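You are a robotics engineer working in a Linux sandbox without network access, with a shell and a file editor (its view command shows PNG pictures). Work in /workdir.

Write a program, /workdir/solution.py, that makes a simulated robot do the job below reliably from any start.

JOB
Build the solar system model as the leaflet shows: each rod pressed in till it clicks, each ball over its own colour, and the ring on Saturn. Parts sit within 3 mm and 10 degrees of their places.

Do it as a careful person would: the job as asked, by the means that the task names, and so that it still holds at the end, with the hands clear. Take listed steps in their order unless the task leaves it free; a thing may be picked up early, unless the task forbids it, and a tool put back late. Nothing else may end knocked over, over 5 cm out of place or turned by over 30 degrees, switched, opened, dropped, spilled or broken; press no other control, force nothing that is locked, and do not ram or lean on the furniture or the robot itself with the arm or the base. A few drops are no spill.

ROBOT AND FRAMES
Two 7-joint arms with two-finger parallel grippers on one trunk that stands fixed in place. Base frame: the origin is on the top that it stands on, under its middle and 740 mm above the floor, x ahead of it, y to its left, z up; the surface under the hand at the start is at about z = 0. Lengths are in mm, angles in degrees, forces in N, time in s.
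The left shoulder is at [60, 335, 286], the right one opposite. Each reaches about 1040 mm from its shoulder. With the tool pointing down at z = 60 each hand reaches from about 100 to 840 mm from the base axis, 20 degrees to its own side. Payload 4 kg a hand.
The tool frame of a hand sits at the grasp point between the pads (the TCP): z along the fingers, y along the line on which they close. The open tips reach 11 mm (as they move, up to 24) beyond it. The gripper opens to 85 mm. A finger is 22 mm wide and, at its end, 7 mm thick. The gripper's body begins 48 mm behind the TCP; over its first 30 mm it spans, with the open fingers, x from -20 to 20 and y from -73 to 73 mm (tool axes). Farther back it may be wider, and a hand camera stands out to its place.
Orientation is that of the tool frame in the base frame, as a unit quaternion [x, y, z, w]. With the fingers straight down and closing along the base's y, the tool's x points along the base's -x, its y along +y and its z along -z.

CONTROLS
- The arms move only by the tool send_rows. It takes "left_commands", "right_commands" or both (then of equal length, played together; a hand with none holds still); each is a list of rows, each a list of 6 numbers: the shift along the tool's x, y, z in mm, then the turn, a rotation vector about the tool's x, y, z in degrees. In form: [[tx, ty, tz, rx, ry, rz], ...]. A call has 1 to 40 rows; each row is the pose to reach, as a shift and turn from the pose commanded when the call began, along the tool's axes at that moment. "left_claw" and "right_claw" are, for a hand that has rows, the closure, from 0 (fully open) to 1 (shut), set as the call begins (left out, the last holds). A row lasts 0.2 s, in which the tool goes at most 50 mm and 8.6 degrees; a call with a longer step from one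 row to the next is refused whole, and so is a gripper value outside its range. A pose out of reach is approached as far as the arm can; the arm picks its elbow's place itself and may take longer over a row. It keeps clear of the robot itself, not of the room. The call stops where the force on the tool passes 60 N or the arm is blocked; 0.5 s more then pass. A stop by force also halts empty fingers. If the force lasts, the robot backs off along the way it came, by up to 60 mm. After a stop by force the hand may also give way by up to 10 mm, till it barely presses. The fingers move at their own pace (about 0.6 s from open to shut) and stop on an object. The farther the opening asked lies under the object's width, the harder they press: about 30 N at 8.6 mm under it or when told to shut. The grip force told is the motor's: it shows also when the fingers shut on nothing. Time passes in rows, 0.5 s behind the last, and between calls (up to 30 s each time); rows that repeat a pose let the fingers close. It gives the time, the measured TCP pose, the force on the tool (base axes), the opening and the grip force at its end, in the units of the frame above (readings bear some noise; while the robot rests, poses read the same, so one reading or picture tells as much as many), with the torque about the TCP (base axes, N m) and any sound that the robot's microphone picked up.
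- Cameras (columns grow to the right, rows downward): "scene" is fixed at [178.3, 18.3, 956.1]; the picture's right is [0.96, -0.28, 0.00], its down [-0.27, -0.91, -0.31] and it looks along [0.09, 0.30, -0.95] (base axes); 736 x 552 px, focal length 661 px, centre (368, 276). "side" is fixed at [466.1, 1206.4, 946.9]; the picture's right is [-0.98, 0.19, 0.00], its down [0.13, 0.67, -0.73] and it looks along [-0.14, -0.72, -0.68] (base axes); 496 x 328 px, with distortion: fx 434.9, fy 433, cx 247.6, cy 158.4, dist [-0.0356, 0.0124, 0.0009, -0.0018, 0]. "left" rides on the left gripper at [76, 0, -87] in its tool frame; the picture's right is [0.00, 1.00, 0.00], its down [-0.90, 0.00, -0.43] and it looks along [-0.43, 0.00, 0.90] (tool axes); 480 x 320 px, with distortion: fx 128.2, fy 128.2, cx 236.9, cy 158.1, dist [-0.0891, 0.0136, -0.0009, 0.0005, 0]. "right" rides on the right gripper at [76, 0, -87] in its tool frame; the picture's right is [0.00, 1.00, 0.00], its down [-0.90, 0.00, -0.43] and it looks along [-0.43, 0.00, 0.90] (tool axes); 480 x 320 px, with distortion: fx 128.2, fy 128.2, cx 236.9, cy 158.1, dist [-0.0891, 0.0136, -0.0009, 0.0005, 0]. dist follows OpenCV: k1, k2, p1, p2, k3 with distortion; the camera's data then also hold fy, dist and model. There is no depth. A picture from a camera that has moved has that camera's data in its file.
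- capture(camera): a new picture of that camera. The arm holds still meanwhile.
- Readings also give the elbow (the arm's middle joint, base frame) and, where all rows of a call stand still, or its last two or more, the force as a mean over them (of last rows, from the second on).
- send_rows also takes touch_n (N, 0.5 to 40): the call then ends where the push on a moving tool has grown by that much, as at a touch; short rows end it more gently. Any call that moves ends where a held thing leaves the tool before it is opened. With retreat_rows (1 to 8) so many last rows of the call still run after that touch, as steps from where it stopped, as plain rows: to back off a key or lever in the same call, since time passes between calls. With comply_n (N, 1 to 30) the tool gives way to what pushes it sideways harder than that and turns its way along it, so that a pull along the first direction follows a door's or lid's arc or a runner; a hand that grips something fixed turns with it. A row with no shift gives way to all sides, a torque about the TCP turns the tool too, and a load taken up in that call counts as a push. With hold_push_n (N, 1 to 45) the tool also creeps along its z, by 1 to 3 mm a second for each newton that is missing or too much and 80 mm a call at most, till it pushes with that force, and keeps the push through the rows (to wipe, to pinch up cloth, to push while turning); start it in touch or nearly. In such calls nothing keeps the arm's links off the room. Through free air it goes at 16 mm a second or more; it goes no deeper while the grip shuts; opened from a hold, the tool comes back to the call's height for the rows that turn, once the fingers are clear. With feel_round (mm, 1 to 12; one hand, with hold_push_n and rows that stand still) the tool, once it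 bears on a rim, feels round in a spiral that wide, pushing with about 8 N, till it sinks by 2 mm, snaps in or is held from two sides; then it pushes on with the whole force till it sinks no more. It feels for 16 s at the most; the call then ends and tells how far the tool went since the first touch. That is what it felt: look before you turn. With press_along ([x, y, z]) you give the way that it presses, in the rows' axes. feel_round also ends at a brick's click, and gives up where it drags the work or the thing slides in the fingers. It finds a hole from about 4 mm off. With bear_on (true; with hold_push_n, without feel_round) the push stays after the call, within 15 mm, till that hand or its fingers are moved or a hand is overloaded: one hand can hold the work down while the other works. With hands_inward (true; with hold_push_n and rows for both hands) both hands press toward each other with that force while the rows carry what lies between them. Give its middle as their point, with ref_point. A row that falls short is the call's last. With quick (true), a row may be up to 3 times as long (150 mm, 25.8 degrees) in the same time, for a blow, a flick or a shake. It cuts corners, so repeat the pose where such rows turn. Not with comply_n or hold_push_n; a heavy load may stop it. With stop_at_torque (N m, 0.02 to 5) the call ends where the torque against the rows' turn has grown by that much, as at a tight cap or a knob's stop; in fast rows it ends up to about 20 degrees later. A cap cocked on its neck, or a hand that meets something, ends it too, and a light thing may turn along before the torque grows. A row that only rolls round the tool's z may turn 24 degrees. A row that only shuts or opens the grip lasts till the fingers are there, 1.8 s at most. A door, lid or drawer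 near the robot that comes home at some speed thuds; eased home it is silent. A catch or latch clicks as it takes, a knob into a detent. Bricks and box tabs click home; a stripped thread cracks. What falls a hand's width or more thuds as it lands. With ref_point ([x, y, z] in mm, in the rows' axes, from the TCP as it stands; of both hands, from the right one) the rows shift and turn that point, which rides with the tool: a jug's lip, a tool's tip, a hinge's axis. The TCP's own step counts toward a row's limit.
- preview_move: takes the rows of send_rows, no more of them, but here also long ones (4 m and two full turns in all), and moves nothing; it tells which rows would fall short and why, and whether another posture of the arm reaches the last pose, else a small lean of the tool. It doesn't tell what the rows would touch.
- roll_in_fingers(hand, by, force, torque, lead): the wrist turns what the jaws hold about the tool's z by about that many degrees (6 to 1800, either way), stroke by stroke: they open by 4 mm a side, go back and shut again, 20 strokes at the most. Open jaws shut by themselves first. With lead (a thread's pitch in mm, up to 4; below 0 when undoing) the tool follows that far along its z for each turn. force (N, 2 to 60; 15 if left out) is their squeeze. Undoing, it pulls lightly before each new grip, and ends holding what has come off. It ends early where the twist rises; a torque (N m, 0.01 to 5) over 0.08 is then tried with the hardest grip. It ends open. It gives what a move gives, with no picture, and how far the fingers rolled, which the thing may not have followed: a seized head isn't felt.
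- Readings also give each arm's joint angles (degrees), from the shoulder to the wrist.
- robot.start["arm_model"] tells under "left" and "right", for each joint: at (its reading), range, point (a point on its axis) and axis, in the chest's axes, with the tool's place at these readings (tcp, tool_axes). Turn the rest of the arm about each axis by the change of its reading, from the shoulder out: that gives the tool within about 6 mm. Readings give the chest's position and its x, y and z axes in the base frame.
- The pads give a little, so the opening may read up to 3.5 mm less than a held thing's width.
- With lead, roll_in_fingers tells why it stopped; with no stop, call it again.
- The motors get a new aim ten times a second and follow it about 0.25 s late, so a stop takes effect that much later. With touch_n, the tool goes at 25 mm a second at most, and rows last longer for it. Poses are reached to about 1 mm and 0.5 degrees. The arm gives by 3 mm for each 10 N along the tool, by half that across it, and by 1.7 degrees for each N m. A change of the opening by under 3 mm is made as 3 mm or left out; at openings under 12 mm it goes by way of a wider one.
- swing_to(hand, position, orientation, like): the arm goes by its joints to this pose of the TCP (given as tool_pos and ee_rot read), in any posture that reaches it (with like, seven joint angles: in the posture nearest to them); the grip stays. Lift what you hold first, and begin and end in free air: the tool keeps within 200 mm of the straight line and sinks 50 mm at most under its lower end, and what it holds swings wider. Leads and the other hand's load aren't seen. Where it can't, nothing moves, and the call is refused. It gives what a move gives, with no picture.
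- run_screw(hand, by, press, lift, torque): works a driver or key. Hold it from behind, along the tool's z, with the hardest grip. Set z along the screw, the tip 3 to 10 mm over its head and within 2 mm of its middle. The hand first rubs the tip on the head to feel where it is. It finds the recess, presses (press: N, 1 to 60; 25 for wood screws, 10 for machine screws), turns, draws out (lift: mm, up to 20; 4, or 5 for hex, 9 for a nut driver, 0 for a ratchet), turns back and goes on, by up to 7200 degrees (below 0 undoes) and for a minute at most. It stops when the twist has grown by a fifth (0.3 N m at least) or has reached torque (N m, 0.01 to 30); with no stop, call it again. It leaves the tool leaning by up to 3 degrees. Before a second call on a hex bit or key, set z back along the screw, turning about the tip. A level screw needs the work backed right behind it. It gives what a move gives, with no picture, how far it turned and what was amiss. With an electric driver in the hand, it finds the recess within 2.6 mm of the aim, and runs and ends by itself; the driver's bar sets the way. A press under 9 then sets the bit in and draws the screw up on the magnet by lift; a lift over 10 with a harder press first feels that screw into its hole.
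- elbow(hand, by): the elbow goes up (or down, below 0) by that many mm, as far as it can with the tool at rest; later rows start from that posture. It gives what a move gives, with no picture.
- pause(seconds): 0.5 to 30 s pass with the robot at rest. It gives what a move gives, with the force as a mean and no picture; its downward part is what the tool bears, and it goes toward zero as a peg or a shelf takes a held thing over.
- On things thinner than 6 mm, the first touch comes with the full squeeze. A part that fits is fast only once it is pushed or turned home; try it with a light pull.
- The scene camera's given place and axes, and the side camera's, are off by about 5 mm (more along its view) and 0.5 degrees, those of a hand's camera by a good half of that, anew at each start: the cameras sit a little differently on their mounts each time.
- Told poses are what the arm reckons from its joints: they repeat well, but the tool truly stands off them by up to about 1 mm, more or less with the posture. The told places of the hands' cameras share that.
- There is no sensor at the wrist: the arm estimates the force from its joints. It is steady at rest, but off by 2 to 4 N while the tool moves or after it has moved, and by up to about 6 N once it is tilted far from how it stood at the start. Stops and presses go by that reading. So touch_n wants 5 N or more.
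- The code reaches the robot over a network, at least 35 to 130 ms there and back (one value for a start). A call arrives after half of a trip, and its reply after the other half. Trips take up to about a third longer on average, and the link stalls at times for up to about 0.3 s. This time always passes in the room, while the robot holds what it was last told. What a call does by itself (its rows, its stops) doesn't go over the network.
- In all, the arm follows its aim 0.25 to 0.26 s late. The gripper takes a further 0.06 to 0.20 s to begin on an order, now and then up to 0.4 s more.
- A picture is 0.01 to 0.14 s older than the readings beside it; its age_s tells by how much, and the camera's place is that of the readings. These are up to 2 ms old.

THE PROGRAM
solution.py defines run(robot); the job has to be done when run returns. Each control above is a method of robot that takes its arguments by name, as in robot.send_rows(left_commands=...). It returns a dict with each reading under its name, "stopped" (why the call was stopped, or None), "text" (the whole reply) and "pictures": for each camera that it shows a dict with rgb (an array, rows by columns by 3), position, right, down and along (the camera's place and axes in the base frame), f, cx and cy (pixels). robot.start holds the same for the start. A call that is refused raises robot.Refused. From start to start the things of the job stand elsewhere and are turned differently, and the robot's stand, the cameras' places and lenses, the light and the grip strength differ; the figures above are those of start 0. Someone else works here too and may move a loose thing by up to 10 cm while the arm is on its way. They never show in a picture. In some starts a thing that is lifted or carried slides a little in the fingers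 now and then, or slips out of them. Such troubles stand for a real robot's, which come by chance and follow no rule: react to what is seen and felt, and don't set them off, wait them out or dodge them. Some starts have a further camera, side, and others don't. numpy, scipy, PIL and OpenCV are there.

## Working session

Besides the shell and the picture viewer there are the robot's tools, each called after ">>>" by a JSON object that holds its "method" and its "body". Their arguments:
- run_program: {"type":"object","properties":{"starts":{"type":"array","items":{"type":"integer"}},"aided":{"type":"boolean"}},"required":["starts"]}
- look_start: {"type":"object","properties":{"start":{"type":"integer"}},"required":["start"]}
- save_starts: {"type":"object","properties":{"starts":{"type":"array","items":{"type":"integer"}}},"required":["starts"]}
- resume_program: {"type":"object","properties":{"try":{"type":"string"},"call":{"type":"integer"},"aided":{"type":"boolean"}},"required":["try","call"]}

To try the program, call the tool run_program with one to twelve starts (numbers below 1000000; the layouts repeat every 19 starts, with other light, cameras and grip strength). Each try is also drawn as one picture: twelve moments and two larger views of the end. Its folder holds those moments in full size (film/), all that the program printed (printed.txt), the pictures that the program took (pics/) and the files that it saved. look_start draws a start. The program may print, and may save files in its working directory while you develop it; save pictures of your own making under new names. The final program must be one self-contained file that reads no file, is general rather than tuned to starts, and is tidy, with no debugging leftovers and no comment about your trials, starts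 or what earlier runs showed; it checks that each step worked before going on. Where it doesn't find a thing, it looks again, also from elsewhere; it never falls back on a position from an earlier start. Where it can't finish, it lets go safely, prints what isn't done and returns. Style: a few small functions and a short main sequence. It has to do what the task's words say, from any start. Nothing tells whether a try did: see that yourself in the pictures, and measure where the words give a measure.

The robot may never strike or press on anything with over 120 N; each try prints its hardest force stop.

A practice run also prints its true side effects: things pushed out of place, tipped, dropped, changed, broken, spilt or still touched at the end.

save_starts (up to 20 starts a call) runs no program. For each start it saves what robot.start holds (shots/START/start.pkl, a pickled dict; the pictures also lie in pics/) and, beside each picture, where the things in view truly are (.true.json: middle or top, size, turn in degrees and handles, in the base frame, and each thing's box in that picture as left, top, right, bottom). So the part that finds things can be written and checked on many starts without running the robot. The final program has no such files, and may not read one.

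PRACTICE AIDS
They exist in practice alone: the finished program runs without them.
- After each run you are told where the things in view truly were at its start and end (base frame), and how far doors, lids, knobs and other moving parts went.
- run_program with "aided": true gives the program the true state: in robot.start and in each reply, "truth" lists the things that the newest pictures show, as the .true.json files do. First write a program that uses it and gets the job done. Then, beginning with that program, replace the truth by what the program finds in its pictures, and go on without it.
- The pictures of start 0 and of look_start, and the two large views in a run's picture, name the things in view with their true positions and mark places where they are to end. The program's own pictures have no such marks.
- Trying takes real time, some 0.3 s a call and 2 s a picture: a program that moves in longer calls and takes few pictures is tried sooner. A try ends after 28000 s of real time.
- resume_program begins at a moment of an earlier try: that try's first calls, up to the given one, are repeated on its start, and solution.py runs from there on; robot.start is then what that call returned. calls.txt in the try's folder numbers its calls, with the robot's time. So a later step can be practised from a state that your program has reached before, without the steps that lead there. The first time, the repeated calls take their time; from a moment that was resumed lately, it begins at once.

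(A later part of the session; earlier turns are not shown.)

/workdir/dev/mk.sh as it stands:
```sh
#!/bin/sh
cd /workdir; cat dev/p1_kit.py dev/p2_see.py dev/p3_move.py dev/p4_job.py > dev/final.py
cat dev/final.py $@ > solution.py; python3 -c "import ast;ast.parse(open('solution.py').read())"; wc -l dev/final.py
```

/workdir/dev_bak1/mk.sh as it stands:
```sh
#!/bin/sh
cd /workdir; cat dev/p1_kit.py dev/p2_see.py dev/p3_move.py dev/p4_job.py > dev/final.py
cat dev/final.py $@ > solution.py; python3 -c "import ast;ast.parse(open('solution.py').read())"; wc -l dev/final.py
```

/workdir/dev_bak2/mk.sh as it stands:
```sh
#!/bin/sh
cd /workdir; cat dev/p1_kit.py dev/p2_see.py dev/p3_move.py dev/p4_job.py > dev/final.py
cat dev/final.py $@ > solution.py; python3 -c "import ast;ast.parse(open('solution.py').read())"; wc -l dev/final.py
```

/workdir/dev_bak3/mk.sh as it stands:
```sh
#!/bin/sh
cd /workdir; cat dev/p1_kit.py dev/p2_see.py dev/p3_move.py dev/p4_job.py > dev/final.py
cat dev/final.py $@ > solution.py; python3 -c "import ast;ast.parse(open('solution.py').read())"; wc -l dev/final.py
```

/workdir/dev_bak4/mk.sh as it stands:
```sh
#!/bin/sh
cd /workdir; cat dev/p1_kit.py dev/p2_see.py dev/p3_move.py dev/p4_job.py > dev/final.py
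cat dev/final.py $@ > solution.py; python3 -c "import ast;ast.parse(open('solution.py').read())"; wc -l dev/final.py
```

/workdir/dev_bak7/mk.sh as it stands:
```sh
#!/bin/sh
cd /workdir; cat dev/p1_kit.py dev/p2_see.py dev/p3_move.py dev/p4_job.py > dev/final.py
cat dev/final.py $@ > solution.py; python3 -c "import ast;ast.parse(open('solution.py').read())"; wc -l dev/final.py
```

>>> {"method": "run_program", "body": {"starts": [221,222,223,224,225,226,227,228], "aided": true}}

```text
start 221: the program ran to its end; ended at 3144 s after 1700 calls; force stops 0; side effects: none; picture: runs/036_start221/film.png
truly, at the start (base frame, mm): orbit disc middle [314.0, 302.0, 12.0], turned -141.0 degrees; sun ball middle [217.0, 139.0, 39.0], turned -135.0 degrees; mercury ball middle [93.0, 140.0, 23.0], turned -129.0 degrees; venus ball middle [21.0, 154.0, 25.0], turned -148.0 degrees; earth ball middle [166.0, 88.0, 26.0], turned -135.0 degrees; mars ball middle [104.0, 223.0, 24.0], turned -154.0 degrees; jupiter ball middle [115.0, 37.0, 35.0], turned -135.0 degrees; saturn ball middle [55.0, 98.0, 30.0], turned -135.0 degrees; uranus ball middle [157.0, 199.0, 28.0], turned -135.0 degrees; neptune ball middle [46.0, 209.0, 28.0], turned -135.0 degrees; planet ring middle [562.0, 435.0, 17.0], turned 135.0 degrees; long rod middle [460.0, 467.0, 57.0], turned 135.0 degrees; medium rod middle [417.0, 509.0, 46.0], turned 135.0 degrees; medium rod middle [453.0, 544.0, 46.0], turned 135.0 degrees; medium rod middle [488.0, 580.0, 46.0], turned 135.0 degrees; short rod middle [375.0, 552.0, 35.0], turned 135.0 degrees
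truly, at the end (base frame, mm): orbit disc middle [314.0, 302.0, 12.0], turned -141.0 degrees; sun ball middle [314.0, 302.0, 118.0], turned 150.0 degrees; mercury ball middle [264.0, 287.0, 35.0], turned -111.0 degrees; venus ball middle [286.0, 244.0, 86.0], turned 114.0 degrees; earth ball middle [386.0, 307.0, 86.0], turned -105.0 degrees; mars ball middle [235.0, 301.0, 64.0], turned -177.0 degrees; jupiter ball middle [365.0, 230.0, 114.0], turned 128.0 degrees; saturn ball middle [364.0, 383.0, 108.0], turned 77.0 degrees; uranus ball middle [228.0, 359.0, 64.0], turned 109.0 degrees; neptune ball middle [223.0, 238.0, 64.0], turned -119.0 degrees; planet ring middle [365.0, 384.0, 108.0], turned 135.0 degrees; long rod middle [364.0, 384.0, 60.0], turned 128.0 degrees; medium rod middle [386.0, 306.0, 49.0], turned 128.0 degrees; medium rod middle [286.0, 243.0, 49.0], turned 20.0 degrees; medium rod middle [298.0, 357.0, 49.0], turned 60.0 degrees; short rod middle [223.0, 238.0, 38.0], turned 22.0 degrees
uranus ball: it does not go in
mercury ball: no hand can get at it
mercury ball: no hand can get at it
mercury ball: no hand can get at it
mercury ball: no hand can get at it
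mercury ball: no hand can get at it
mercury ball: no hand can get at it
mercury ball: no hand can get at it
mercury ball: no hand can get at it
mercury ball: no hand can get at it
mercury ball: no hand can get at it
Traceback (most recent call last):
  File "solution.py", line 1547, in run
    try: _run(Spy(robot))
         ~~~~^^^^^^^^^^^^
  File "solution.py", line 1458, in run
    build(bench)
    ~~~~~^^^^^^^
  File "solution.py", line 1450, in build
    if not part.done and all(other.done for other in under) and not insist(bench, part.name, install, part):
                                                                    ~~~~~~^^^^^^^^^^^^^^^^^^^^^^^^^^^^^^^^^
  File "solution.py", line 1437, in insist
    step(bench, *arguments)
    ~~~~^^^^^^^^^^^^^^^^^^^
  File "solution.py", line 1506, in g
    r = f(*a, **k); after(r, *a, **k); return r
  File "solution.py", line 1413, in install
    hand = fetch(bench, part)
  File "solution.py", line 1378, in fetch
    examine(bench, part)
    ~~~~~~~^^^^^^^^^^^^^
  File "solution.py", line 1506, in g
    r = f(*a, **k); after(r, *a, **k); return r
  File "solution.py", line 1109, in examine
    views, others = list(look_around(bench, hand, poses[free], spheres, sights[free], 6)), bench.known(part)
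                    ~~~~^^^^^^^^^^^^^^^^^^^^^^^^^^^^^^^^^^^^^^^^^^^^^^^^^^^^^^^^^^^^^^^^^
  File "solution.py", line 956, in look_around
    bench.use(hand).travel(pose, spheres)
    ~~~~~~~~~~~~~~~~~~~~~~^^^^^^^^^^^^^^^
  File "solution.py", line 731, in travel
    (self.glide if self.load else self.swing)(pose)
    ~~~~~~~~~~~~~~~~~~~~~~~~~~~~~~~~~~~~~~~~~^^^^^^
  File "solution.py", line 676, in swing
    self.read(self.robot.swing_to(
              ~~~~~~~~~~~~~~~~~~~^
  File "solution.py", line 1491, in call
    if DEV['calls'] >= DEV.get('cap', 1500): raise RuntimeError('call cap')
                                             ^^^^^^^^^^^^^^^^^^^^^^^^^^^^^^
RuntimeError: call cap

end 2750 s real, cpu 331

start 222: the program ran to its end; ended at 2954 s after 1634 calls; force stops 0; side effects: none; picture: runs/036_start222/film.png
truly, at the start (base frame, mm): orbit disc middle [325.0, 369.0, 12.0], turned -134.0 degrees; sun ball middle [217.0, 139.0, 39.0], turned -135.0 degrees; mercury ball middle [68.0, 163.0, 23.0], turned -147.0 degrees; venus ball middle [8.0, 149.0, 25.0], turned -115.0 degrees; earth ball middle [166.0, 88.0, 26.0], turned -135.0 degrees; mars ball middle [112.0, 244.0, 24.0], turned -162.0 degrees; jupiter ball middle [115.0, 37.0, 35.0], turned -135.0 degrees; saturn ball middle [55.0, 98.0, 30.0], turned -135.0 degrees; uranus ball middle [157.0, 199.0, 28.0], turned -135.0 degrees; neptune ball middle [46.0, 209.0, 28.0], turned -135.0 degrees; planet ring middle [562.0, 435.0, 17.0], turned 135.0 degrees; long rod middle [460.0, 467.0, 57.0], turned 135.0 degrees; medium rod middle [417.0, 509.0, 46.0], turned 135.0 degrees; medium rod middle [453.0, 544.0, 46.0], turned 135.0 degrees; medium rod middle [488.0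, 580.0, 46.0], turned 135.0 degrees; short rod middle [375.0, 552.0, 35.0], turned 135.0 degrees
truly, at the end (base frame, mm): orbit disc middle [325.0, 369.0, 12.0], turned -134.0 degrees; sun ball middle [325.0, 370.0, 118.0], turned 150.0 degrees; mercury ball middle [301.0, 422.0, 87.0], turned -151.0 degrees; venus ball middle [304.0, 308.0, 86.0], turned 132.0 degrees; earth ball middle [396.0, 384.0, 86.0], turned 75.0 degrees; mars ball middle [246.0, 358.0, 64.0], turned 176.0 degrees; jupiter ball middle [384.0, 305.0, 114.0], turned 105.0 degrees; saturn ball middle [184.0, 317.0, 18.0], turned -136.0 degrees; uranus ball middle [231.0, 414.0, 64.0], turned 150.0 degrees; neptune ball middle [243.0, 294.0, 64.0], turned 122.0 degrees; planet ring middle [562.0, 435.0, 17.0], turned 135.0 degrees; long rod middle [363.0, 457.0, 60.0], turned 142.0 degrees; medium rod middle [395.0, 384.0, 49.0], turned 142.0 degrees; medium rod middle [304.0, 308.0, 49.0], turned 45.0 degrees; medium rod middle [301.0, 422.0, 49.0], turned 75.0 degrees; short rod middle [242.0, 294.0, 38.0], turned 37.0 degrees
mercury ball: it is not where it was thought to be
saturn ball: practice drop
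saturn ball: it could not be taken upright
saturn ball: it could not be taken upright
saturn ball: it could not be taken upright
saturn ball: it could not be taken upright
saturn ball: it could not be taken upright
saturn ball: no hand can get at it
saturn ball: no hand can get at it
saturn ball: no hand can get at it
saturn ball: no hand can get at it
saturn ball: no hand can get at it
saturn ball: no hand can get at it
saturn ball: no hand can get at it
saturn ball: no hand can get at it
saturn ball: no hand can get at it
saturn ball: no hand can get at it
saturn ball: no hand can get at it
saturn ball: no hand can get at it
saturn ball: no hand can get at it
saturn ball: no hand can get at it
saturn ball: no hand can get at it
saturn ball: no hand can get at it
saturn ball: no hand can get at it
saturn ball: no hand can get at it
Not done: saturn ball, ring
end 2571 s real, cpu 303

start 223: the program ran to its end; ended at 1480 s after 837 calls; force stops 0; side effects: none; picture: runs/036_start223/film.png
truly, at the start (base frame, mm): orbit disc middle [365.0, 332.0, 12.0], turned -135.0 degrees; sun ball middle [217.0, 139.0, 39.0], turned -135.0 degrees; mercury ball middle [122.0, 152.0, 23.0], turned -119.0 degrees; venus ball middle [25.0, 147.0, 25.0], turned -146.0 degrees; earth ball middle [166.0, 88.0, 26.0], turned -135.0 degrees; mars ball middle [97.0, 228.0, 24.0], turned -147.0 degrees; jupiter ball middle [115.0, 37.0, 35.0], turned -135.0 degrees; saturn ball middle [55.0, 98.0, 30.0], turned -135.0 degrees; uranus ball middle [157.0, 199.0, 28.0], turned -135.0 degrees; neptune ball middle [46.0, 209.0, 28.0], turned -135.0 degrees; planet ring middle [562.0, 435.0, 17.0], turned 135.0 degrees; long rod middle [460.0, 467.0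, 57.0], turned 135.0 degrees; medium rod middle [417.0, 509.0, 46.0], turned 135.0 degrees; medium rod middle [453.0, 544.0, 46.0], turned 135.0 degrees; medium rod middle [488.0, 580.0, 46.0], turned 135.0 degrees; short rod middle [375.0, 552.0, 35.0], turned 135.0 degrees
truly, at the end (base frame, mm): orbit disc middle [365.0, 332.0, 12.0], turned -135.0 degrees; sun ball middle [365.0, 333.0, 118.0], turned 142.0 degrees; mercury ball middle [343.0, 386.0, 87.0], turned 150.0 degrees; venus ball middle [343.0, 271.0, 86.0], turned 61.0 degrees; earth ball middle [436.0, 345.0, 86.0], turned 75.0 degrees; mars ball middle [286.0, 323.0, 64.0], turned -169.0 degrees; jupiter ball middle [423.0, 266.0, 114.0], turned 105.0 degrees; saturn ball middle [406.0, 419.0, 108.0], turned 75.0 degrees; uranus ball middle [273.0, 380.0, 64.0], turned 142.0 degrees; neptune ball middle [280.0, 258.0, 64.0], turned -112.0 degrees; planet ring middle [405.0, 420.0, 108.0], turned 135.0 degrees; long rod middle [406.0, 419.0, 60.0], turned 135.0 degrees; medium rod middle [436.0, 345.0, 49.0], turned 135.0 degrees; medium rod middle [343.0, 271.0, 49.0], turned 120.0 degrees; medium rod middle [343.0, 386.0, 49.0], turned 142.0 degrees; long rod middle [423.0, 266.0, 60.0], turned 105.0 degrees
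white rod of mars: practice drop
venus ball: practice drop
The model is built.
end 1381 s real, cpu 107

start 224: the program ran to its end; ended at 3066 s after 1564 calls; force stops 0; side effects: none; picture: runs/036_start224/film.png
truly, at the start (base frame, mm): orbit disc middle [322.0, 282.0, 12.0], turned -136.0 degrees; sun ball middle [217.0, 139.0, 39.0], turned -135.0 degrees; mercury ball middle [125.0, 150.0, 23.0], turned -151.0 degrees; venus ball middle [33.0, 150.0, 25.0], turned -141.0 degrees; earth ball middle [166.0, 88.0, 26.0], turned -135.0 degrees; mars ball middle [98.0, 230.0, 24.0], turned -127.0 degrees; jupiter ball middle [115.0, 37.0, 35.0], turned -135.0 degrees; saturn ball middle [55.0, 98.0, 30.0], turned -135.0 degrees; uranus ball middle [157.0, 199.0, 28.0], turned -135.0 degrees; neptune ball middle [46.0, 209.0, 28.0], turned -135.0 degrees; planet ring middle [562.0, 435.0, 17.0], turned 135.0 degrees; long rod middle [460.0, 467.0, 57.0], turned 135.0 degrees; medium rod middle [417.0, 509.0, 46.0], turned 135.0 degrees; medium rod middle [453.0, 544.0, 46.0], turned 135.0 degrees; medium rod middle [488.0, 580.0, 46.0], turned 135.0 degrees; short rod middle [375.0, 552.0, 35.0], turned 135.0 degrees
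truly, at the end (base frame, mm): orbit disc middle [322.0, 282.0, 12.0], turned -136.0 degrees; sun ball middle [322.0, 282.0, 118.0], turned -75.0 degrees; mercury ball middle [300.0, 336.0, 87.0], turned -60.0 degrees; venus ball middle [-99.0, 64.0, 13.0], turned 37.0 degrees; earth ball middle [393.0, 294.0, 86.0], turned 76.0 degrees; mars ball middle [242.0, 273.0, 64.0], turned -142.0 degrees; jupiter ball middle [379.0, 215.0, 114.0], turned 83.0 degrees; saturn ball middle [364.0, 368.0, 108.0], turned 67.0 degrees; uranus ball middle [230.0, 330.0, 64.0], turned -82.0 degrees; neptune ball middle [236.0, 210.0, 64.0], turned 113.0 degrees; planet ring middle [364.0, 368.0, 108.0], turned 81.0 degrees; long rod middle [364.0, 368.0, 60.0], turned 128.0 degrees; medium rod middle [393.0, 293.0, 49.0], turned 73.0 degrees; medium rod middle [299.0, 221.0, 49.0], turned -68.0 degrees; medium rod middle [300.0, 335.0, 49.0], turned 142.0 degrees; short rod middle [236.0, 209.0, 38.0], turned 98.0 degrees
grey rod of earth: practice drop
grey rod of earth: no hand can get at it
grey rod of earth: no hand can get at it
grey rod of earth: no hand can get at it
grey rod of earth: no hand can get at it
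grey rod of earth: no hand can get at it
venus ball: practice drop
venus ball: no hand can get at it
venus ball: no hand can get at it
venus ball: it is not where it was thought to be
venus ball: no hand can get at it
venus ball: no hand can get at it
mercury ball: practice drop
mercury ball: it does not go in
venus ball: no hand can get at it
venus ball: no hand can get at it
venus ball: no hand can get at it
venus ball: no hand can get at it
venus ball: no hand can get at it
venus ball: no hand can get at it
ring: practice drop
venus ball: no hand can get at it
venus ball: no hand can get at it
venus ball: no hand can get at it
venus ball: no hand can get at it
venus ball: no hand can get at it
venus ball: no hand can get at it
venus ball: no hand can get at it
venus ball: no hand can get at it
venus ball: no hand can get at it
venus ball: no hand can get at it
venus ball: no hand can get at it
venus ball: no hand can get at it
Not done: venus ball
end 3181 s real, cpu 347

start 225: the program ran to its end; ended at 3508 s after 1700 calls; force stops 0; side effects: ss earth on the floor; picture: runs/036_start225/film.png
truly, at the start (base frame, mm): orbit disc middle [319.0, 324.0, 12.0], turned -132.0 degrees; sun ball middle [217.0, 139.0, 39.0], turned -135.0 degrees; mercury ball middle [86.0, 178.0, 23.0], turned -145.0 degrees; venus ball middle [-5.0, 158.0, 25.0], turned -148.0 degrees; earth ball middle [166.0, 88.0, 26.0], turned -135.0 degrees; mars ball middle [113.0, 224.0, 24.0], turned -130.0 degrees; jupiter ball middle [115.0, 37.0, 35.0], turned -135.0 degrees; saturn ball middle [55.0, 98.0, 30.0], turned -135.0 degrees; uranus ball middle [157.0, 199.0, 28.0], turned -135.0 degrees; neptune ball middle [46.0, 209.0, 28.0], turned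 -135.0 degrees; planet ring middle [562.0, 433.0, 17.0], turned 134.0 degrees; long rod middle [460.0, 467.0, 57.0], turned 135.0 degrees; medium rod middle [417.0, 509.0, 46.0], turned 135.0 degrees; medium rod middle [453.0, 544.0, 46.0], turned 135.0 degrees; medium rod middle [488.0, 580.0, 46.0], turned 135.0 degrees; short rod middle [375.0, 552.0, 35.0], turned 135.0 degrees
truly, at the end (base frame, mm): orbit disc middle [319.0, 324.0, 12.0], turned -132.0 degrees; sun ball middle [319.0, 324.0, 118.0], turned 150.0 degrees; mercury ball middle [293.0, 376.0, 87.0], turned -67.0 degrees; venus ball middle [300.0, 262.0, 86.0], turned 84.0 degrees; earth ball middle [-213.0, 1308.0, -725.0], turned 19.0 degrees; mars ball middle [113.0, 224.0, 24.0], turned -130.0 degrees; jupiter ball middle [380.0, 261.0, 114.0], turned 120.0 degrees; saturn ball middle [354.0, 413.0, 108.0], turned 91.0 degrees; uranus ball middle [223.0, 366.0, 64.0], turned -165.0 degrees; neptune ball middle [239.0, 246.0, 64.0], turned -112.0 degrees; planet ring middle [355.0, 414.0, 108.0], turned 149.0 degrees; long rod middle [354.0, 413.0, 60.0], turned 135.0 degrees; medium rod middle [389.0, 340.0, 49.0], turned 135.0 degrees; medium rod middle [300.0, 261.0, 49.0], turned 120.0 degrees; medium rod middle [293.0, 376.0, 49.0], turned 143.0 degrees; short rod middle [389.0, 503.0, 4.0], turned 41.0 degrees
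ot where it was thought to be
white rod of mars: it is not where it was thought to be
white rod of mars: it is not where it was thought to be
white rod of mars: it is not where it was thought to be
Traceback (most recent call last):
  File "solution.py", line 1547, in run
    try: _run(Spy(robot))
         ~~~~^^^^^^^^^^^^
  File "solution.py", line 1458, in run
    build(bench)
    ~~~~~^^^^^^^
  File "solution.py", line 1450, in build
    if not part.done and all(other.done for other in under) and not insist(bench, part.name, install, part):
                                                                    ~~~~~~^^^^^^^^^^^^^^^^^^^^^^^^^^^^^^^^^
  File "solution.py", line 1437, in insist
    step(bench, *arguments)
    ~~~~^^^^^^^^^^^^^^^^^^^
  File "solution.py", line 1506, in g
    r = f(*a, **k); after(r, *a, **k); return r
  File "solution.py", line 1413, in install
    hand = fetch(bench, part)
  File "solution.py", line 1378, in fetch
    examine(bench, part)
    ~~~~~~~^^^^^^^^^^^^^
  File "solution.py", line 1506, in g
    r = f(*a, **k); after(r, *a, **k); return r
  File "solution.py", line 1109, in examine
    views, others = list(look_around(bench, hand, poses[free], spheres, sights[free], 6)), bench.known(part)
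                    ~~~~^^^^^^^^^^^^^^^^^^^^^^^^^^^^^^^^^^^^^^^^^^^^^^^^^^^^^^^^^^^^^^^^^
  File "solution.py", line 956, in look_around
    bench.use(hand).travel(pose, spheres)
    ~~~~~~~~~~~~~~~~~~~~~~^^^^^^^^^^^^^^^
  File "solution.py", line 728, in travel
    self.rise(start[2] - self.pose[2], 30)
    ~~~~~~~~~^^^^^^^^^^^^^^^^^^^^^^^^^^^^^
  File "solution.py", line 663, in rise
    self.push(height * UP, step)
    ~~~~~~~~~^^^^^^^^^^^^^^^^^^^
  File "solution.py", line 1506, in g
    r = f(*a, **k); after(r, *a, **k); return r
  File "solution.py", line 644, in push
    self.send(np.linspace(0, np.r_[shift @ self.frame, 0, 0, 0], count + 1)[1:], **options)
    ~~~~~~~~~^^^^^^^^^^^^^^^^^^^^^^^^^^^^^^^^^^^^^^^^^^^^^^^^^^^^^^^^^^^^^^^^^^^^^^^^^^^^^^
  File "solution.py", line 639, in send
    self.read(self.robot.send_rows(**{f"{self.side}_commands": np.asarray(rows).tolist()}, **options))
              ~~~~~~~~~~~~~~~~~~~~^^^^^^^^^^^^^^^^^^^^^^^^^^^^^^^^^^^^^^^^^^^^^^^^^^^^^^^^^^^^^^^^^^^
  File "solution.py", line 1491, in call
    if DEV['calls'] >= DEV.get('cap', 1500): raise RuntimeError('call cap')
                                             ^^^^^^^^^^^^^^^^^^^^^^^^^^^^^^
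RuntimeError: call cap

end 3295 s real, cpu 750

start 226: the program ran to its end; ended at 3142 s after 1604 calls; force stops 0; side effects: none; picture: runs/036_start226/film.png
truly, at the start (base frame, mm): orbit disc middle [346.0, 364.0, 12.0], turned -137.0 degrees; sun ball middle [217.0, 139.0, 39.0], turned -135.0 degrees; mercury ball middle [85.0, 169.0, 23.0], turned -135.0 degrees; venus ball middle [19.0, 164.0, 25.0], turned -132.0 degrees; earth ball middle [166.0, 88.0, 26.0], turned -135.0 degrees; mars ball middle [93.0, 245.0, 24.0], turned -130.0 degrees; jupiter ball middle [115.0, 37.0, 35.0], turned -135.0 degrees; saturn ball middle [55.0, 98.0, 30.0], turned -135.0 degrees; uranus ball middle [157.0, 199.0, 28.0], turned -135.0 degrees; neptune ball middle [46.0, 209.0, 28.0], turned -135.0 degrees; planet ring middle [562.0, 435.0, 17.0], turned 135.0 degrees; long rod middle [460.0, 467.0, 57.0], turned 135.0 degrees; medium rod middle [417.0, 509.0, 46.0], turned 135.0 degrees; medium rod middle [453.0, 544.0, 46.0], turned 135.0 degrees; medium rod middle [488.0, 580.0, 46.0], turned 135.0 degrees; short rod middle [375.0, 552.0, 35.0], turned 135.0 degrees
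truly, at the end (base frame, mm): orbit disc middle [346.0, 364.0, 12.0], turned -137.0 degrees; sun ball middle [345.0, 364.0, 118.0], turned 143.0 degrees; mercury ball middle [325.0, 418.0, 87.0], turned 155.0 degrees; venus ball middle [321.0, 303.0, 86.0], turned 124.0 degrees; earth ball middle [417.0, 374.0, 86.0], turned 75.0 degrees; mars ball middle [266.0, 357.0, 64.0], turned -153.0 degrees; jupiter ball middle [115.0, 37.0, 35.0], turned -135.0 degrees; saturn ball middle [389.0, 449.0, 108.0], turned -138.0 degrees; uranus ball middle [255.0, 415.0, 64.0], turned 143.0 degrees; neptune ball middle [258.0, 294.0, 64.0], turned 112.0 degrees; planet ring middle [389.0, 449.0, 108.0], turned 150.0 degrees; long rod middle [389.0, 449.0, 60.0], turned 142.0 degrees; medium rod middle [417.0, 374.0, 49.0], turned 142.0 degrees; medium rod middle [321.0, 304.0, 49.0], turned 45.0 degrees; medium rod middle [325.0, 418.0, 49.0], turned -125.0 degrees; short rod middle [258.0, 294.0, 38.0], turned 37.0 degrees
grey rod of mercury: practice drop
black rod of jupiter: practice drop
black rod of jupiter: no hand can get at it
black rod of jupiter: no hand can get at it
black rod of jupiter: no hand can get at it
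black rod of jupiter: no hand can get at it
black rod of jupiter: no hand can get at it
black rod of jupiter: no hand can get at it
black rod of jupiter: no hand can get at it
black rod of jupiter: no hand can get at it
black rod of jupiter: no hand can get at it
black rod of jupiter: no hand can get at it
black rod of jupiter: no hand can get at it
mercury ball: practice drop
saturn ball: it slipped out of the fingers
saturn ball: it does not go in
saturn ball: it does not go in
black rod of jupiter: it is not where it was thought to be
black rod of jupiter: it is not where it was thought to be
black rod of jupiter: no hand can get at it
black rod of jupiter: no hand can get at it
black rod of jupiter: no hand can get at it
black rod of jupiter: no hand can get at it
black rod of jupiter: no hand can get at it
black rod of jupiter: no hand can get at it
black rod of jupiter: no hand can get at it
black rod of jupiter: no hand can get at it
black rod of jupiter: no hand can get at it
black rod of jupiter: no hand can get at it
Not done: black rod of jupiter, jupiter ball
end 2932 s real, cpu 528

start 227: the program ran to its end; ended at 3181 s after 1700 calls; force stops 0; side effects: none; picture: runs/036_start227/film.png
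truly, at the start (base frame, mm): orbit disc middle [340.0, 334.0, 12.0], turned -121.0 degrees; sun ball middle [217.0, 139.0, 39.0], turned -135.0 degrees; mercury ball middle [119.0, 116.0, 23.0], turned -161.0 degrees; venus ball middle [5.0, 180.0, 25.0], turned -127.0 degrees; earth ball middle [166.0, 88.0, 26.0], turned -135.0 degrees; mars ball middle [96.0, 240.0, 24.0], turned -124.0 degrees; jupiter ball middle [115.0, 37.0, 35.0], turned -135.0 degrees; saturn ball middle [55.0, 98.0, 30.0], turned -135.0 degrees; uranus ball middle [157.0, 199.0, 28.0], turned -135.0 degrees; neptune ball middle [46.0, 209.0, 28.0], turned -135.0 degrees; planet ring middle [560.0, 435.0, 17.0], turned 120.0 degrees; long rod middle [460.0, 467.0, 57.0], turned 135.0 degrees; medium rod middle [417.0, 509.0, 46.0], turned 135.0 degrees; medium rod middle [453.0, 544.0, 46.0], turned 135.0 degrees; medium rod middle [488.0, 580.0, 46.0], turned 135.0 degrees; short rod middle [375.0, 552.0, 35.0], turned 135.0 degrees
truly, at the end (base frame, mm): orbit disc middle [340.0, 333.0, 12.0], turned -121.0 degrees; sun ball middle [340.0, 334.0, 118.0], turned 99.0 degrees; mercury ball middle [305.0, 380.0, 87.0], turned 168.0 degrees; venus ball middle [334.0, 269.0, 86.0], turned 83.0 degrees; earth ball middle [406.0, 363.0, 86.0], turned -95.0 degrees; mars ball middle [266.0, 305.0, 64.0], turned -124.0 degrees; jupiter ball middle [413.0, 284.0, 114.0], turned 105.0 degrees; saturn ball middle [-565.0, -236.0, -3.0], turned -158.0 degrees; uranus ball middle [239.0, 357.0, 64.0], turned 155.0 degrees; neptune ball middle [277.0, 241.0, 64.0], turned 96.0 degrees; planet ring middle [560.0, 435.0, 17.0], turned 120.0 degrees; long rod middle [358.0, 428.0, 60.0], turned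 135.0 degrees; medium rod middle [406.0, 363.0, 49.0], turned 136.0 degrees; medium rod middle [334.0, 269.0, 49.0], turned 29.0 degrees; medium rod middle [305.0, 380.0, 49.0], turned 41.0 degrees; short rod middle [276.0, 241.0, 38.0], turned 113.0 degrees
s thought to be
saturn ball: it is not where it was thought to be
saturn ball: it is not where it was thought to be
saturn ball: it is not where it was thought to be
saturn ball: it is not where it was thought to be
Traceback (most recent call last):
  File "solution.py", line 1547, in run
    try: _run(Spy(robot))
         ~~~~^^^^^^^^^^^^
  File "solution.py", line 1458, in run
    build(bench)
    ~~~~~^^^^^^^
  File "solution.py", line 1450, in build
    if not part.done and all(other.done for other in under) and not insist(bench, part.name, install, part):
                                                                    ~~~~~~^^^^^^^^^^^^^^^^^^^^^^^^^^^^^^^^^
  File "solution.py", line 1437, in insist
    step(bench, *arguments)
    ~~~~^^^^^^^^^^^^^^^^^^^
  File "solution.py", line 1506, in g
    r = f(*a, **k); after(r, *a, **k); return r
  File "solution.py", line 1413, in install
    hand = fetch(bench, part)
  File "solution.py", line 1378, in fetch
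    examine(bench, part)
    ~~~~~~~^^^^^^^^^^^^^
  File "solution.py", line 1506, in g
    r = f(*a, **k); after(r, *a, **k); return r
  File "solution.py", line 1109, in examine
    views, others = list(look_around(bench, hand, poses[free], spheres, sights[free], 6)), bench.known(part)
                    ~~~~^^^^^^^^^^^^^^^^^^^^^^^^^^^^^^^^^^^^^^^^^^^^^^^^^^^^^^^^^^^^^^^^^
  File "solution.py", line 956, in look_around
    bench.use(hand).travel(pose, spheres)
    ~~~~~~~~~~~~~~~~~~~~~~^^^^^^^^^^^^^^^
  File "solution.py", line 738, in travel
    self.move(goal)
    ~~~~~~~~~^^^^^^
  File "solution.py", line 658, in move
    self.push(point[:3] - self.pose[:3], step)
    ~~~~~~~~~^^^^^^^^^^^^^^^^^^^^^^^^^^^^^^^^^
  File "solution.py", line 1506, in g
    r = f(*a, **k); after(r, *a, **k); return r
  File "solution.py", line 644, in push
    self.send(np.linspace(0, np.r_[shift @ self.frame, 0, 0, 0], count + 1)[1:], **options)
    ~~~~~~~~~^^^^^^^^^^^^^^^^^^^^^^^^^^^^^^^^^^^^^^^^^^^^^^^^^^^^^^^^^^^^^^^^^^^^^^^^^^^^^^
  File "solution.py", line 639, in send
    self.read(self.robot.send_rows(**{f"{self.side}_commands": np.asarray(rows).tolist()}, **options))
              ~~~~~~~~~~~~~~~~~~~~^^^^^^^^^^^^^^^^^^^^^^^^^^^^^^^^^^^^^^^^^^^^^^^^^^^^^^^^^^^^^^^^^^^
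  File "solution.py", line 1491, in call
    if DEV['calls'] >= DEV.get('cap', 1500): raise RuntimeError('call cap')
                                             ^^^^^^^^^^^^^^^^^^^^^^^^^^^^^^
RuntimeError: call cap

end 3803 s real, cpu 284

start 228: the program ran to its end; ended at 1413 s after 777 calls; force stops 0; side effects: none; picture: runs/036_start228/film.png
truly, at the start (base frame, mm): orbit disc middle [341.0, 312.0, 12.0], turned -143.0 degrees; sun ball middle [217.0, 139.0, 39.0], turned -135.0 degrees; mercury ball middle [109.0, 181.0, 23.0], turned -119.0 degrees; venus ball middle [19.0, 153.0, 25.0], turned -133.0 degrees; earth ball middle [166.0, 88.0, 26.0], turned -135.0 degrees; mars ball middle [97.0, 259.0, 24.0], turned -144.0 degrees; jupiter ball middle [115.0, 37.0, 35.0], turned -135.0 degrees; saturn ball middle [55.0, 98.0, 30.0], turned -135.0 degrees; uranus ball middle [157.0, 199.0, 28.0], turned -135.0 degrees; neptune ball middle [46.0, 209.0, 28.0], turned -135.0 degrees; planet ring middle [562.0, 435.0, 17.0], turned 135.0 degrees; long rod middle [460.0, 467.0, 57.0], turned 135.0 degrees; medium rod middle [417.0, 509.0, 46.0], turned 135.0 degrees; medium rod middle [453.0, 544.0, 46.0], turned 135.0 degrees; medium rod middle [488.0, 580.0, 46.0], turned 135.0 degrees; short rod middle [375.0, 552.0, 35.0], turned 135.0 degrees
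truly, at the end (base frame, mm): orbit disc middle [341.0, 312.0, 12.0], turned -143.0 degrees; sun ball middle [341.0, 312.0, 118.0], turned 150.0 degrees; mercury ball middle [326.0, 368.0, 87.0], turned -129.0 degrees; venus ball middle [310.0, 255.0, 86.0], turned 174.0 degrees; earth ball middle [413.0, 315.0, 86.0], turned -105.0 degrees; mars ball middle [261.0, 314.0, 64.0], turned -175.0 degrees; jupiter ball middle [388.0, 238.0, 114.0], turned 127.0 degrees; saturn ball middle [393.0, 393.0, 108.0], turned 75.0 degrees; uranus ball middle [256.0, 372.0, 64.0], turned -82.0 degrees; neptune ball middle [247.0, 252.0, 64.0], turned -120.0 degrees; planet ring middle [394.0, 393.0, 108.0], turned 128.0 degrees; long rod middle [393.0, 392.0, 60.0], turned 127.0 degrees; medium rod middle [413.0, 314.0, 49.0], turned 135.0 degrees; medium rod middle [310.0, 255.0, 49.0], turned 38.0 degrees; medium rod middle [326.0, 368.0, 49.0], turned 59.0 degrees; short rod middle [247.0, 251.0, 38.0], turned 38.0 degrees
mercury ball: practice drop
The model is built.
end 1327 s real, cpu 90
```

```bash
cd /workdir; sh dev/mk.sh >/dev/null; ls -la runs/036_*/log.pkl | awk '{print $5/1e6}' | tr '\n' ' '; for s in 221 222 223 224 225 226 227 228; do echo "--- $s"; awk '/DROP|slipped/{print; n=0; on=1} on&&/search|fit [0-9]v/{ if(n<2) print; n++ }' runs/036_start$s/trace.txt | cut -c1-175; done
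```

```text
50.2616 48.8159 13.5271 39.4047 52.2113 43.4777 45.0963 13.5037 --- 221
[178 339] DROP grey rod of venus [339.2 339.5 122.6]
[183 345]    search 0.68 [355. 363.  64.] [0.0, 0.0, 1.0] (array([-2.,  1.,  0.]), 0)
[206 391]    fit 4v score 0.84 sup 0.90 [353.  363.9  65.6]  moved [ 0.  -0.6  1.6] true (array([-0. ,  0.1, -1.6]), 0)
[437 756] DROP uranus ball [207.5 312.3 100.8]
[461 820]    fit 3v score 0.94 sup 1.00 [104.1 223.4  23.9]  moved [-0.2 -1.1  0.4] true (array([-0.1, -0.4,  0.1]), 0)
[474 842]    fit 1v score 0.94 sup 0.94 [234.6 300.6 119. ]  moved [-0.2  0.5  0.1] true (array([-0.6, -0.6, -0. ]), 0)
[565 1018] DROP mercury ball [277.5 335.6 115.1]
[570 1025]    search 0.69 [262.  288.   34.4] [0.0, 0.0, 1.0] (array([ 2. , -1. ,  0.6]), 155)
[589 1056]    fit 4v score 0.58 sup 0.79 [263.8 286.8  36. ]  moved [-1.2 -1.7  1.6] true (array([ 0.2,  0.2, -1. ]), 155)
--- 222
[537 1018] DROP saturn ball [186.3 249.5 160.4]
[542 1028]    search 0.53 [187. 318.  17.] [0.0, 0.0, 1.0] (array([-3., -1.,  1.]), 127)
[561 1056]    fit 4v score 0.49 sup 0.68 [182.9 316.8  19.6]  moved [ 0.4 -3.2  2.6] true (array([ 1.1,  0.2, -1.6]), 127)
--- 223
[132 260] DROP white rod of mars [325.3 398.7  93.9]
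[137 266]    search 0.93 [337. 417.  53.] [0.0, 0.0, 1.0] None
[159 318]    fit 4v score 0.72 sup 0.96 [336.  419.5  55.1]  moved [ 0.  -0.5  2.1] true None
[541 910] DROP venus ball [ 26.4 148.8 127.1]
[546 917]    search 0.44 [-11.  108.   12.6] [0.0, 0.0, 1.0] (array([-4. , -2. ,  0.4]), 178)
[568 962]    fit 4v score 0.66 sup 0.82 [-14.7 105.9  13.8]  moved [-0.2 -0.1  1.2] true (array([ 0.7, -0.9, -0.8]), 180)
--- 224
[162 310] DROP grey rod of earth [415.7 491.4 102.5]
[167 316]    search 0.76 [463. 507.  28.] [-0.82, 0.57, 0.0] (array([2., 5., 0.]), 90)
[190 371]    fit 4v score 0.80 sup 0.86 [465.  512.2  28.1] [-0.8, 0.6, -0.01] moved [ 0.5 -0.3  0.1] true (array([-0. , -0.2, -0.1]), 90)
[717 1363] DROP venus ball [113.5 171.8 158. ]
[723 1372]    search 0.40 [-98.   66.   12.6] [0.0, 0.0, 1.0] (array([-1. , -2. ,  0.4]), 154)
[742 1415]    fit 4v score 0.52 sup 0.82 [-99.2  63.9  13.7]  moved [ 0.8 -0.1  1. ] true (array([ 0.2,  0.1, -0.7]), 154)
[856 1646] DROP mercury ball [152.3 178.6 120.3]
[861 1656]    search 0.83 [118.  216.   22.4] [0.0, 0.0, 1.0] (array([ 0. , -2. ,  1.6]), 80)
[879 1709]    fit 4v score 0.79 sup 0.97 [117.4 215.1  23.8]  moved [0.4 0.1 1.4] true (array([ 0.6, -1.1,  0.2]), 80)
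[1246 2402] DROP ring [437.8 392.8 165.2]
[1251 2408]    search 0.87 [463.  402.    2.5] [0.0, 0.0, 1.0] (array([1. , 1. , 0.5]), 0)
[1272 2442]    fit 4v score 0.82 sup 0.95 [464.6 402.9   2.1]  moved [ 0.1  0.4 -0.4] true (array([-0.6,  0.1,  0.9]), 0)
--- 225
[45 134] PRINT white rod of neptune: it slipped out of the fingers
[50 140]    search 0.70 [424. 465.   4.] [-0.5, 0.87, 0.0] (array([-2., -1.,  0.]), 90)
[74 200]    fit 4v score 0.71 sup 0.72 [422.9 463.4   4.9] [-0.57, 0.82, 0.0] moved [ 1.4  0.9 -2. ] true (array([-0.9,  0.6, -0.9]), 90)
[251 584] DROP white rod of mars [306.9 413.4  98.2]
[256 589]    search 0.70 [424. 465.   4.] [-0.5, 0.87, 0.0] (array([-2., -1.,  0.]), 90)
[280 653]    fit 4v score 0.70 sup 0.75 [422.3 465.6   3.7] [-0.57, 0.82, -0.01] moved [ 1.8  0.1 -0.3] true (array([-0.3, -1.6,  0.3]), 90)
[986 2098] DROP earth ball [259.4 193.2 138.9]
[991 2104]    search 0.14 [391.  324.   37.7] [0.0, 0.0, 1.0] (array([-607. ,  984. , -762.7]), 76)
[993 2107]    search 0.12 [265.  444.   13.7] [0.0, 0.0, 1.0] (array([-478. ,  864. , -738.7]), 76)
[1099 2272] DROP mercury ball [161.8 249.7 139.5]
[1105 2282]    search 0.80 [67.  72.  22.4] [0.0, 0.0, 1.0] (array([ 2. , -4. ,  1.6]), 111)
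[1126 2326]    fit 4v score 0.65 sup 0.93 [69.2 66.9 23.8]  moved [0.7 0.9 1.5] true (array([-0.2,  1.1,  0.2]), 111)
--- 226
[216 394] DROP grey rod of mercury [419.1 512.  101.7]
[221 400]    search 0.88 [436. 525.  64.] [0.0, 0.0, 1.0] (array([2., 5., 0.]), 0)
[243 450]    fit 4v score 0.85 sup 0.91 [437.8 530.1  64.3]  moved [0.3 1.1 0.3] true (array([ 0.2, -0.1, -0.3]), 0)
[333 578] DROP black rod of jupiter [432.8 366.  122.8]
[338 584]    search 0.40 [376. 381.  28.] [1.0, 0.09, 0.0] None
[357 636]    fit 4v score 0.59 sup 0.71 [381.5 380.2  27.3] [1.0, 0.07, -0.01] moved [-2.   0.2 -0.7] true None
[815 1598] DROP mercury ball [244.7 334.7 143.3]
[820 1605]    search 0.82 [163.  282.   10.4] [0.0, 0.0, 1.0] (array([0. , 2. , 0.6]), 0)
[838 1632]    fit 4v score 0.64 sup 0.95 [162.9 283.3  10.7]  moved [ 0.9 -0.2  0.3] true (array([0.1, 0.7, 0.3]), 0)
[892 1745] PRINT saturn ball: it slipped out of the fingers
[895 1747]    search 0.52 [271.  36.  17.] [0.0, 0.0, 1.0] (array([1., 0., 1.]), 127)
[917 1787]    fit 4v score 0.50 sup 0.67 [272.3  35.6  17.7]  moved [-0.2  0.6  0.7] true (array([-0.3,  0.4,  0.3]), 127)
--- 227
[79 183] PRINT white rod of uranus: it slipped out of the fingers
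[84 189]    search 0.69 [358. 495.  29.] [0.0, 0.0, 1.0] None
[108 241]    fit 4v score 0.55 sup 0.90 [339.8 507.4   6.3] [-0.82, 0.57, 0.0] moved [-0.2 -0.1 -0.5] true None
[224 458] PRINT white rod of uranus: it slipped out of the fingers
[229 464]    search 0.89 [334. 384.  28.] [-0.09, 1.0, 0.0] None
[247 504]    fit 4v score 0.89 sup 0.87 [332.  385.   28.4] [-0.07, 1.0, -0.01] moved [1.5 0.5 0.4] true None
[753 1364] DROP neptune ball [268.1 240.  123.9]
[758 1373]    search 0.92 [130.   93.   27.4] [0.0, 0.0, 1.0] (array([ 3. , -2. ,  1.6]), 48)
[782 1409]    fit 4v score 0.90 sup 1.00 [132.9  91.4  28.5]  moved [-0.1  0.4  1.1] true (array([ 0.1, -0.4,  0.5]), 48)
[1056 1923] DROP saturn ball [114.3 161.8 148.4]
[1061 1932]    search 0.54 [-113.   30.   17.] [0.0, 0.0, 1.0] (array([ 0.,  2., -1.]), 174)
[1063 1932]    search 0.35 [-110.   18.   17.] [0.0, 0.0, 1.0] (array([-8.,  9., -2.]), 180)
[1220 2236] PRINT neptune ball: it slipped out of the fingers
[1226 2244]    search 0.91 [340.  183.   15.4] [0.0, 0.0, 1.0] (array([-1. ,  1. ,  0.6]), 0)
[1252 2295]    search 0.94 [280.  102.   15.4] [0.0, 0.0, 1.0] (array([1. , 0. , 0.6]), 154)
[1478 2751] PRINT saturn ball: it slipped out of the fingers
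[1483 2762]    search 0.54 [-113.  114.   17.] [0.0, 0.0, 1.0] (array([ 3., -2., -1.]), 166)
[1512 2817]    search 0.39 [232. 144.  29.] [0.0, 0.0, 1.0] (array([-530., -103.,  -36.]), 180)
--- 228
[525 905] DROP mercury ball [127.5 196.3 149.1]
[531 913]    search 0.85 [124.  228.   22.4] [0.0, 0.0, 1.0] (array([ 2. , -1. ,  0.6]), 155)
[548 952]    fit 4v score 0.66 sup 0.94 [125.5 226.3  23.8]  moved [ 1.  -0.7  1.4] true (array([ 0.5,  0.7, -0.8]), 155)
```

```bash
cd /workdir; f() { grep -v "disc \[\|via \|like \|ELBOW" runs/036_start$1/trace.txt | awk -F'[][ ]' -v a=$2 -v b=$3 '$2>=a && $2<=b' | sed 's/array//g; s/  */ /g' | cut -c1-165; }; echo 225; f 225 45 130 | head -24; echo ...; f 225 640 760 | head -30;  echo 222; f 222 561 700 | head -24
```

```text
225
[45 134] ! stopped in row 8 (left hand): the held thing left the tool; the commanded pose is now the measured one
[45 134] PRINT white rod of neptune: it slipped out of the fingers
[48 140] == white rod of neptune
[50 140] search 0.70 [424. 465. 4.] [-0.5, 0.87, 0.0] (([-2., -1., 0.]), 90)
[74 200] fit 4v score 0.71 sup 0.72 [422.9 463.4 4.9] [-0.57, 0.82, 0.0] moved [ 1.4 0.9 -2. ] true (([-0.9, 0.6, -0.9]), 90)
[74 200] turn None
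[74 200] NUDGE [422.9 463.4 4. ] [-0.6 0.8 0. ]
[74 200] PRINT white rod of neptune: no hand can get at it
[78 211] == white rod of neptune
[80 211] search 0.70 [424. 465. 4.] [-0.5, 0.87, 0.0] (([-2., -1., 0.]), 90)
[104 271] fit 4v score 0.70 sup 0.72 [423.3 462.9 5.2] [-0.57, 0.82, 0.01] moved [ 0.3 0.4 -1.7] true (([-1.3, 1.1, -1.2]), 90)
[104 271] turn None
[104 271] NUDGE [423.3 462.9 4. ] [-0.6 0.8 0. ]
[104 271] PRINT white rod of neptune: no hand can get at it
[108 284] == white rod of neptune
[110 284] search 0.70 [424. 468. 4.] [-0.57, 0.82, 0.0] (([-2., -4., 0.]), 90)
...
[661 1396] fit 4v score 0.66 sup 0.75 [422.1 464.2 6.1] [-0.58, 0.81, -0.01] moved [-0.9 1.2 -0.8] true (([-0.1, -0.2, -2.1]), 90)
[661 1396] turn None
[661 1396] NUDGE [422.1 464.2 4. ] [-0.6 0.8 0. ]
[661 1396] turn None
[661 1396] turn left [401. 493.6 51.2 305.6 -38. ] 52.0
[669 1420] nudged
[672 1423] search 0.74 [391. 504. 4.] [-0.64, 0.77, 0.0] (([-2., -1., 0.]), 90)
[692 1477] fit 4v score 0.52 sup 0.62 [391.7 499.5 6. ] [-0.63, 0.77, -0.1] moved [-0.8 0. -0.9] true (([-2.7, 3.5, -2. ]), 90)
[692 1477] PRINT white rod of neptune: it is not where it was thought to be
[695 1489] == white rod of neptune
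[697 1489] search 0.64 [325. 438. 53.] [0.0, 0.0, 1.0] None
[716 1532] fit 4v score 0.89 sup 0.99 [322.9 438.4 53. ] moved [-0.1 -1.6 0. ] true None
[727 1552] fit 3v score 0.81 sup 0.94 [322.8 438.2 53. ] moved [ 0.9 -0.7 -0. ] true None
[734 1563] took left [322.3 439.2 103.7 112.5 -14. ] open 8.1 hold [ 4.1 0. 19.9] -13.9
[740 1575] seat [239.3 245.8 58.3 337.5 -13.9]
[742 1582] hops (0.0,-0.1)1.4
[749 1592] ! heard: snap
[750 1593] press [337.5 -10. ] 13.6/-1 0.8/4 0.5/8 -1.0/12 12.0/-0
[750 1593] == white rod of mars
[754 1598] search 0.75 [391. 504. 4.] [-0.64, 0.77, 0.0] (([-2., -1., 0.]), 90)
222
[561 1056] fit 4v score 0.49 sup 0.68 [182.9 316.8 19.6] moved [ 0.4 -3.2 2.6] true (([ 1.1, 0.2, -1.6]), 127)
[561 1056] hole 6v dark 0.71 tilt 127 [0.52, -0.61, -0.6] believed [0.0, 0.0, 1.0] true (([ 1.1, 0.2, -1.6]), 127)
[561 1056] turn right [186.3 317.7 26.9 15. -14. ] 52.0
[565 1068] fit 1v score 0.34 sup 0.69 [184.2 317. 17.3] [0.52, -0.61, -0.6] moved [ 0.8 -0.3 -0.7] true (([-0.2, 0. , 0.7]), 127)
[565 1068] turn None
[583 1098] fit 4v score 0.54 sup 0.87 [182.9 316.9 19.4] [0.52, -0.61, -0.6] moved [ 0.7 -3.1 1.4] true (([ 1.1, 0.1, -1.4]), 127)
[583 1098] hole 6v dark 0.65 tilt 127 [0.52, -0.61, -0.6] believed [0.52, -0.61, -0.6] true (([ 1.1, 0.1, -1.4]), 127)
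[583 1098] turn right [186.3 317.9 26.7 15. -14. ] 52.0
[587 1109] fit 1v score 0.36 sup 0.79 [184.2 317.4 17.4] [0.52, -0.61, -0.6] moved [ 0.9 -0.1 -0.6] true (([-0.2, -0.4, 0.6]), 127)
[587 1109] turn None
[605 1140] fit 4v score 0.54 sup 0.88 [183. 316.9 19.5] [0.52, -0.61, -0.6] moved [ 0.8 -2. 1.5] true (([ 1. , 0.1, -1.5]), 127)
[605 1140] hole 6v dark 0.60 tilt 127 [0.52, -0.61, -0.6] believed [0.52, -0.61, -0.6] true (([ 1. , 0.1, -1.5]), 127)
[605 1140] turn right [186.4 317.8 26.9 15. -14. ] 52.0
[609 1152] fit 1v score 0.37 sup 0.79 [184.2 317.1 17.3] [0.52, -0.61, -0.6] moved [ 0.7 -0.3 -0.7] true (([-0.2, -0.1, 0.7]), 127)
[609 1152] turn None
[627 1182] fit 4v score 0.54 sup 0.89 [182.9 316.7 19.5] [0.52, -0.61, -0.6] moved [-0.9 -1.8 1.5] true (([ 1.1, 0.3, -1.5]), 127)
[627 1182] hole 6v dark 0.63 tilt 127 [0.52, -0.61, -0.6] believed [0.52, -0.61, -0.6] true (([ 1.1, 0.3, -1.5]), 127)
[627 1182] turn right [186.3 317.7 26.8 15. -14. ] 52.0
[631 1194] fit 1v score 0.35 sup 0.79 [183.7 317.4 17.3] [0.52, -0.61, -0.6] moved [ 0.3 0.2 -0.7] true (([ 0.3, -0.4, 0.7]), 127)
[631 1194] turn None
[649 1224] fit 4v score 0.54 sup 0.54 [182.4 308.7 15.7] [0.52, -0.61, -0.6] moved [-0.3 -0.2 -2.3] true (([1.6, 8.3, 2.3]), 127)
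[649 1224] hole 6v dark 0.71 tilt 123 [0.64, -0.54, -0.55] believed [0.52, -0.61, -0.6] true (([1.6, 8.3, 2.3]), 127)
[649 1224] turn right [186.4 309.8 25.6 15. -14. ] 52.0
[653 1236] fit 1v score 0.29 sup 0.65 [185.3 316.7 18.1] [0.64, -0.54, -0.55] moved [-0.6 0. 0.1] true (([-1.3, 0.3, -0.1]), 127)
```

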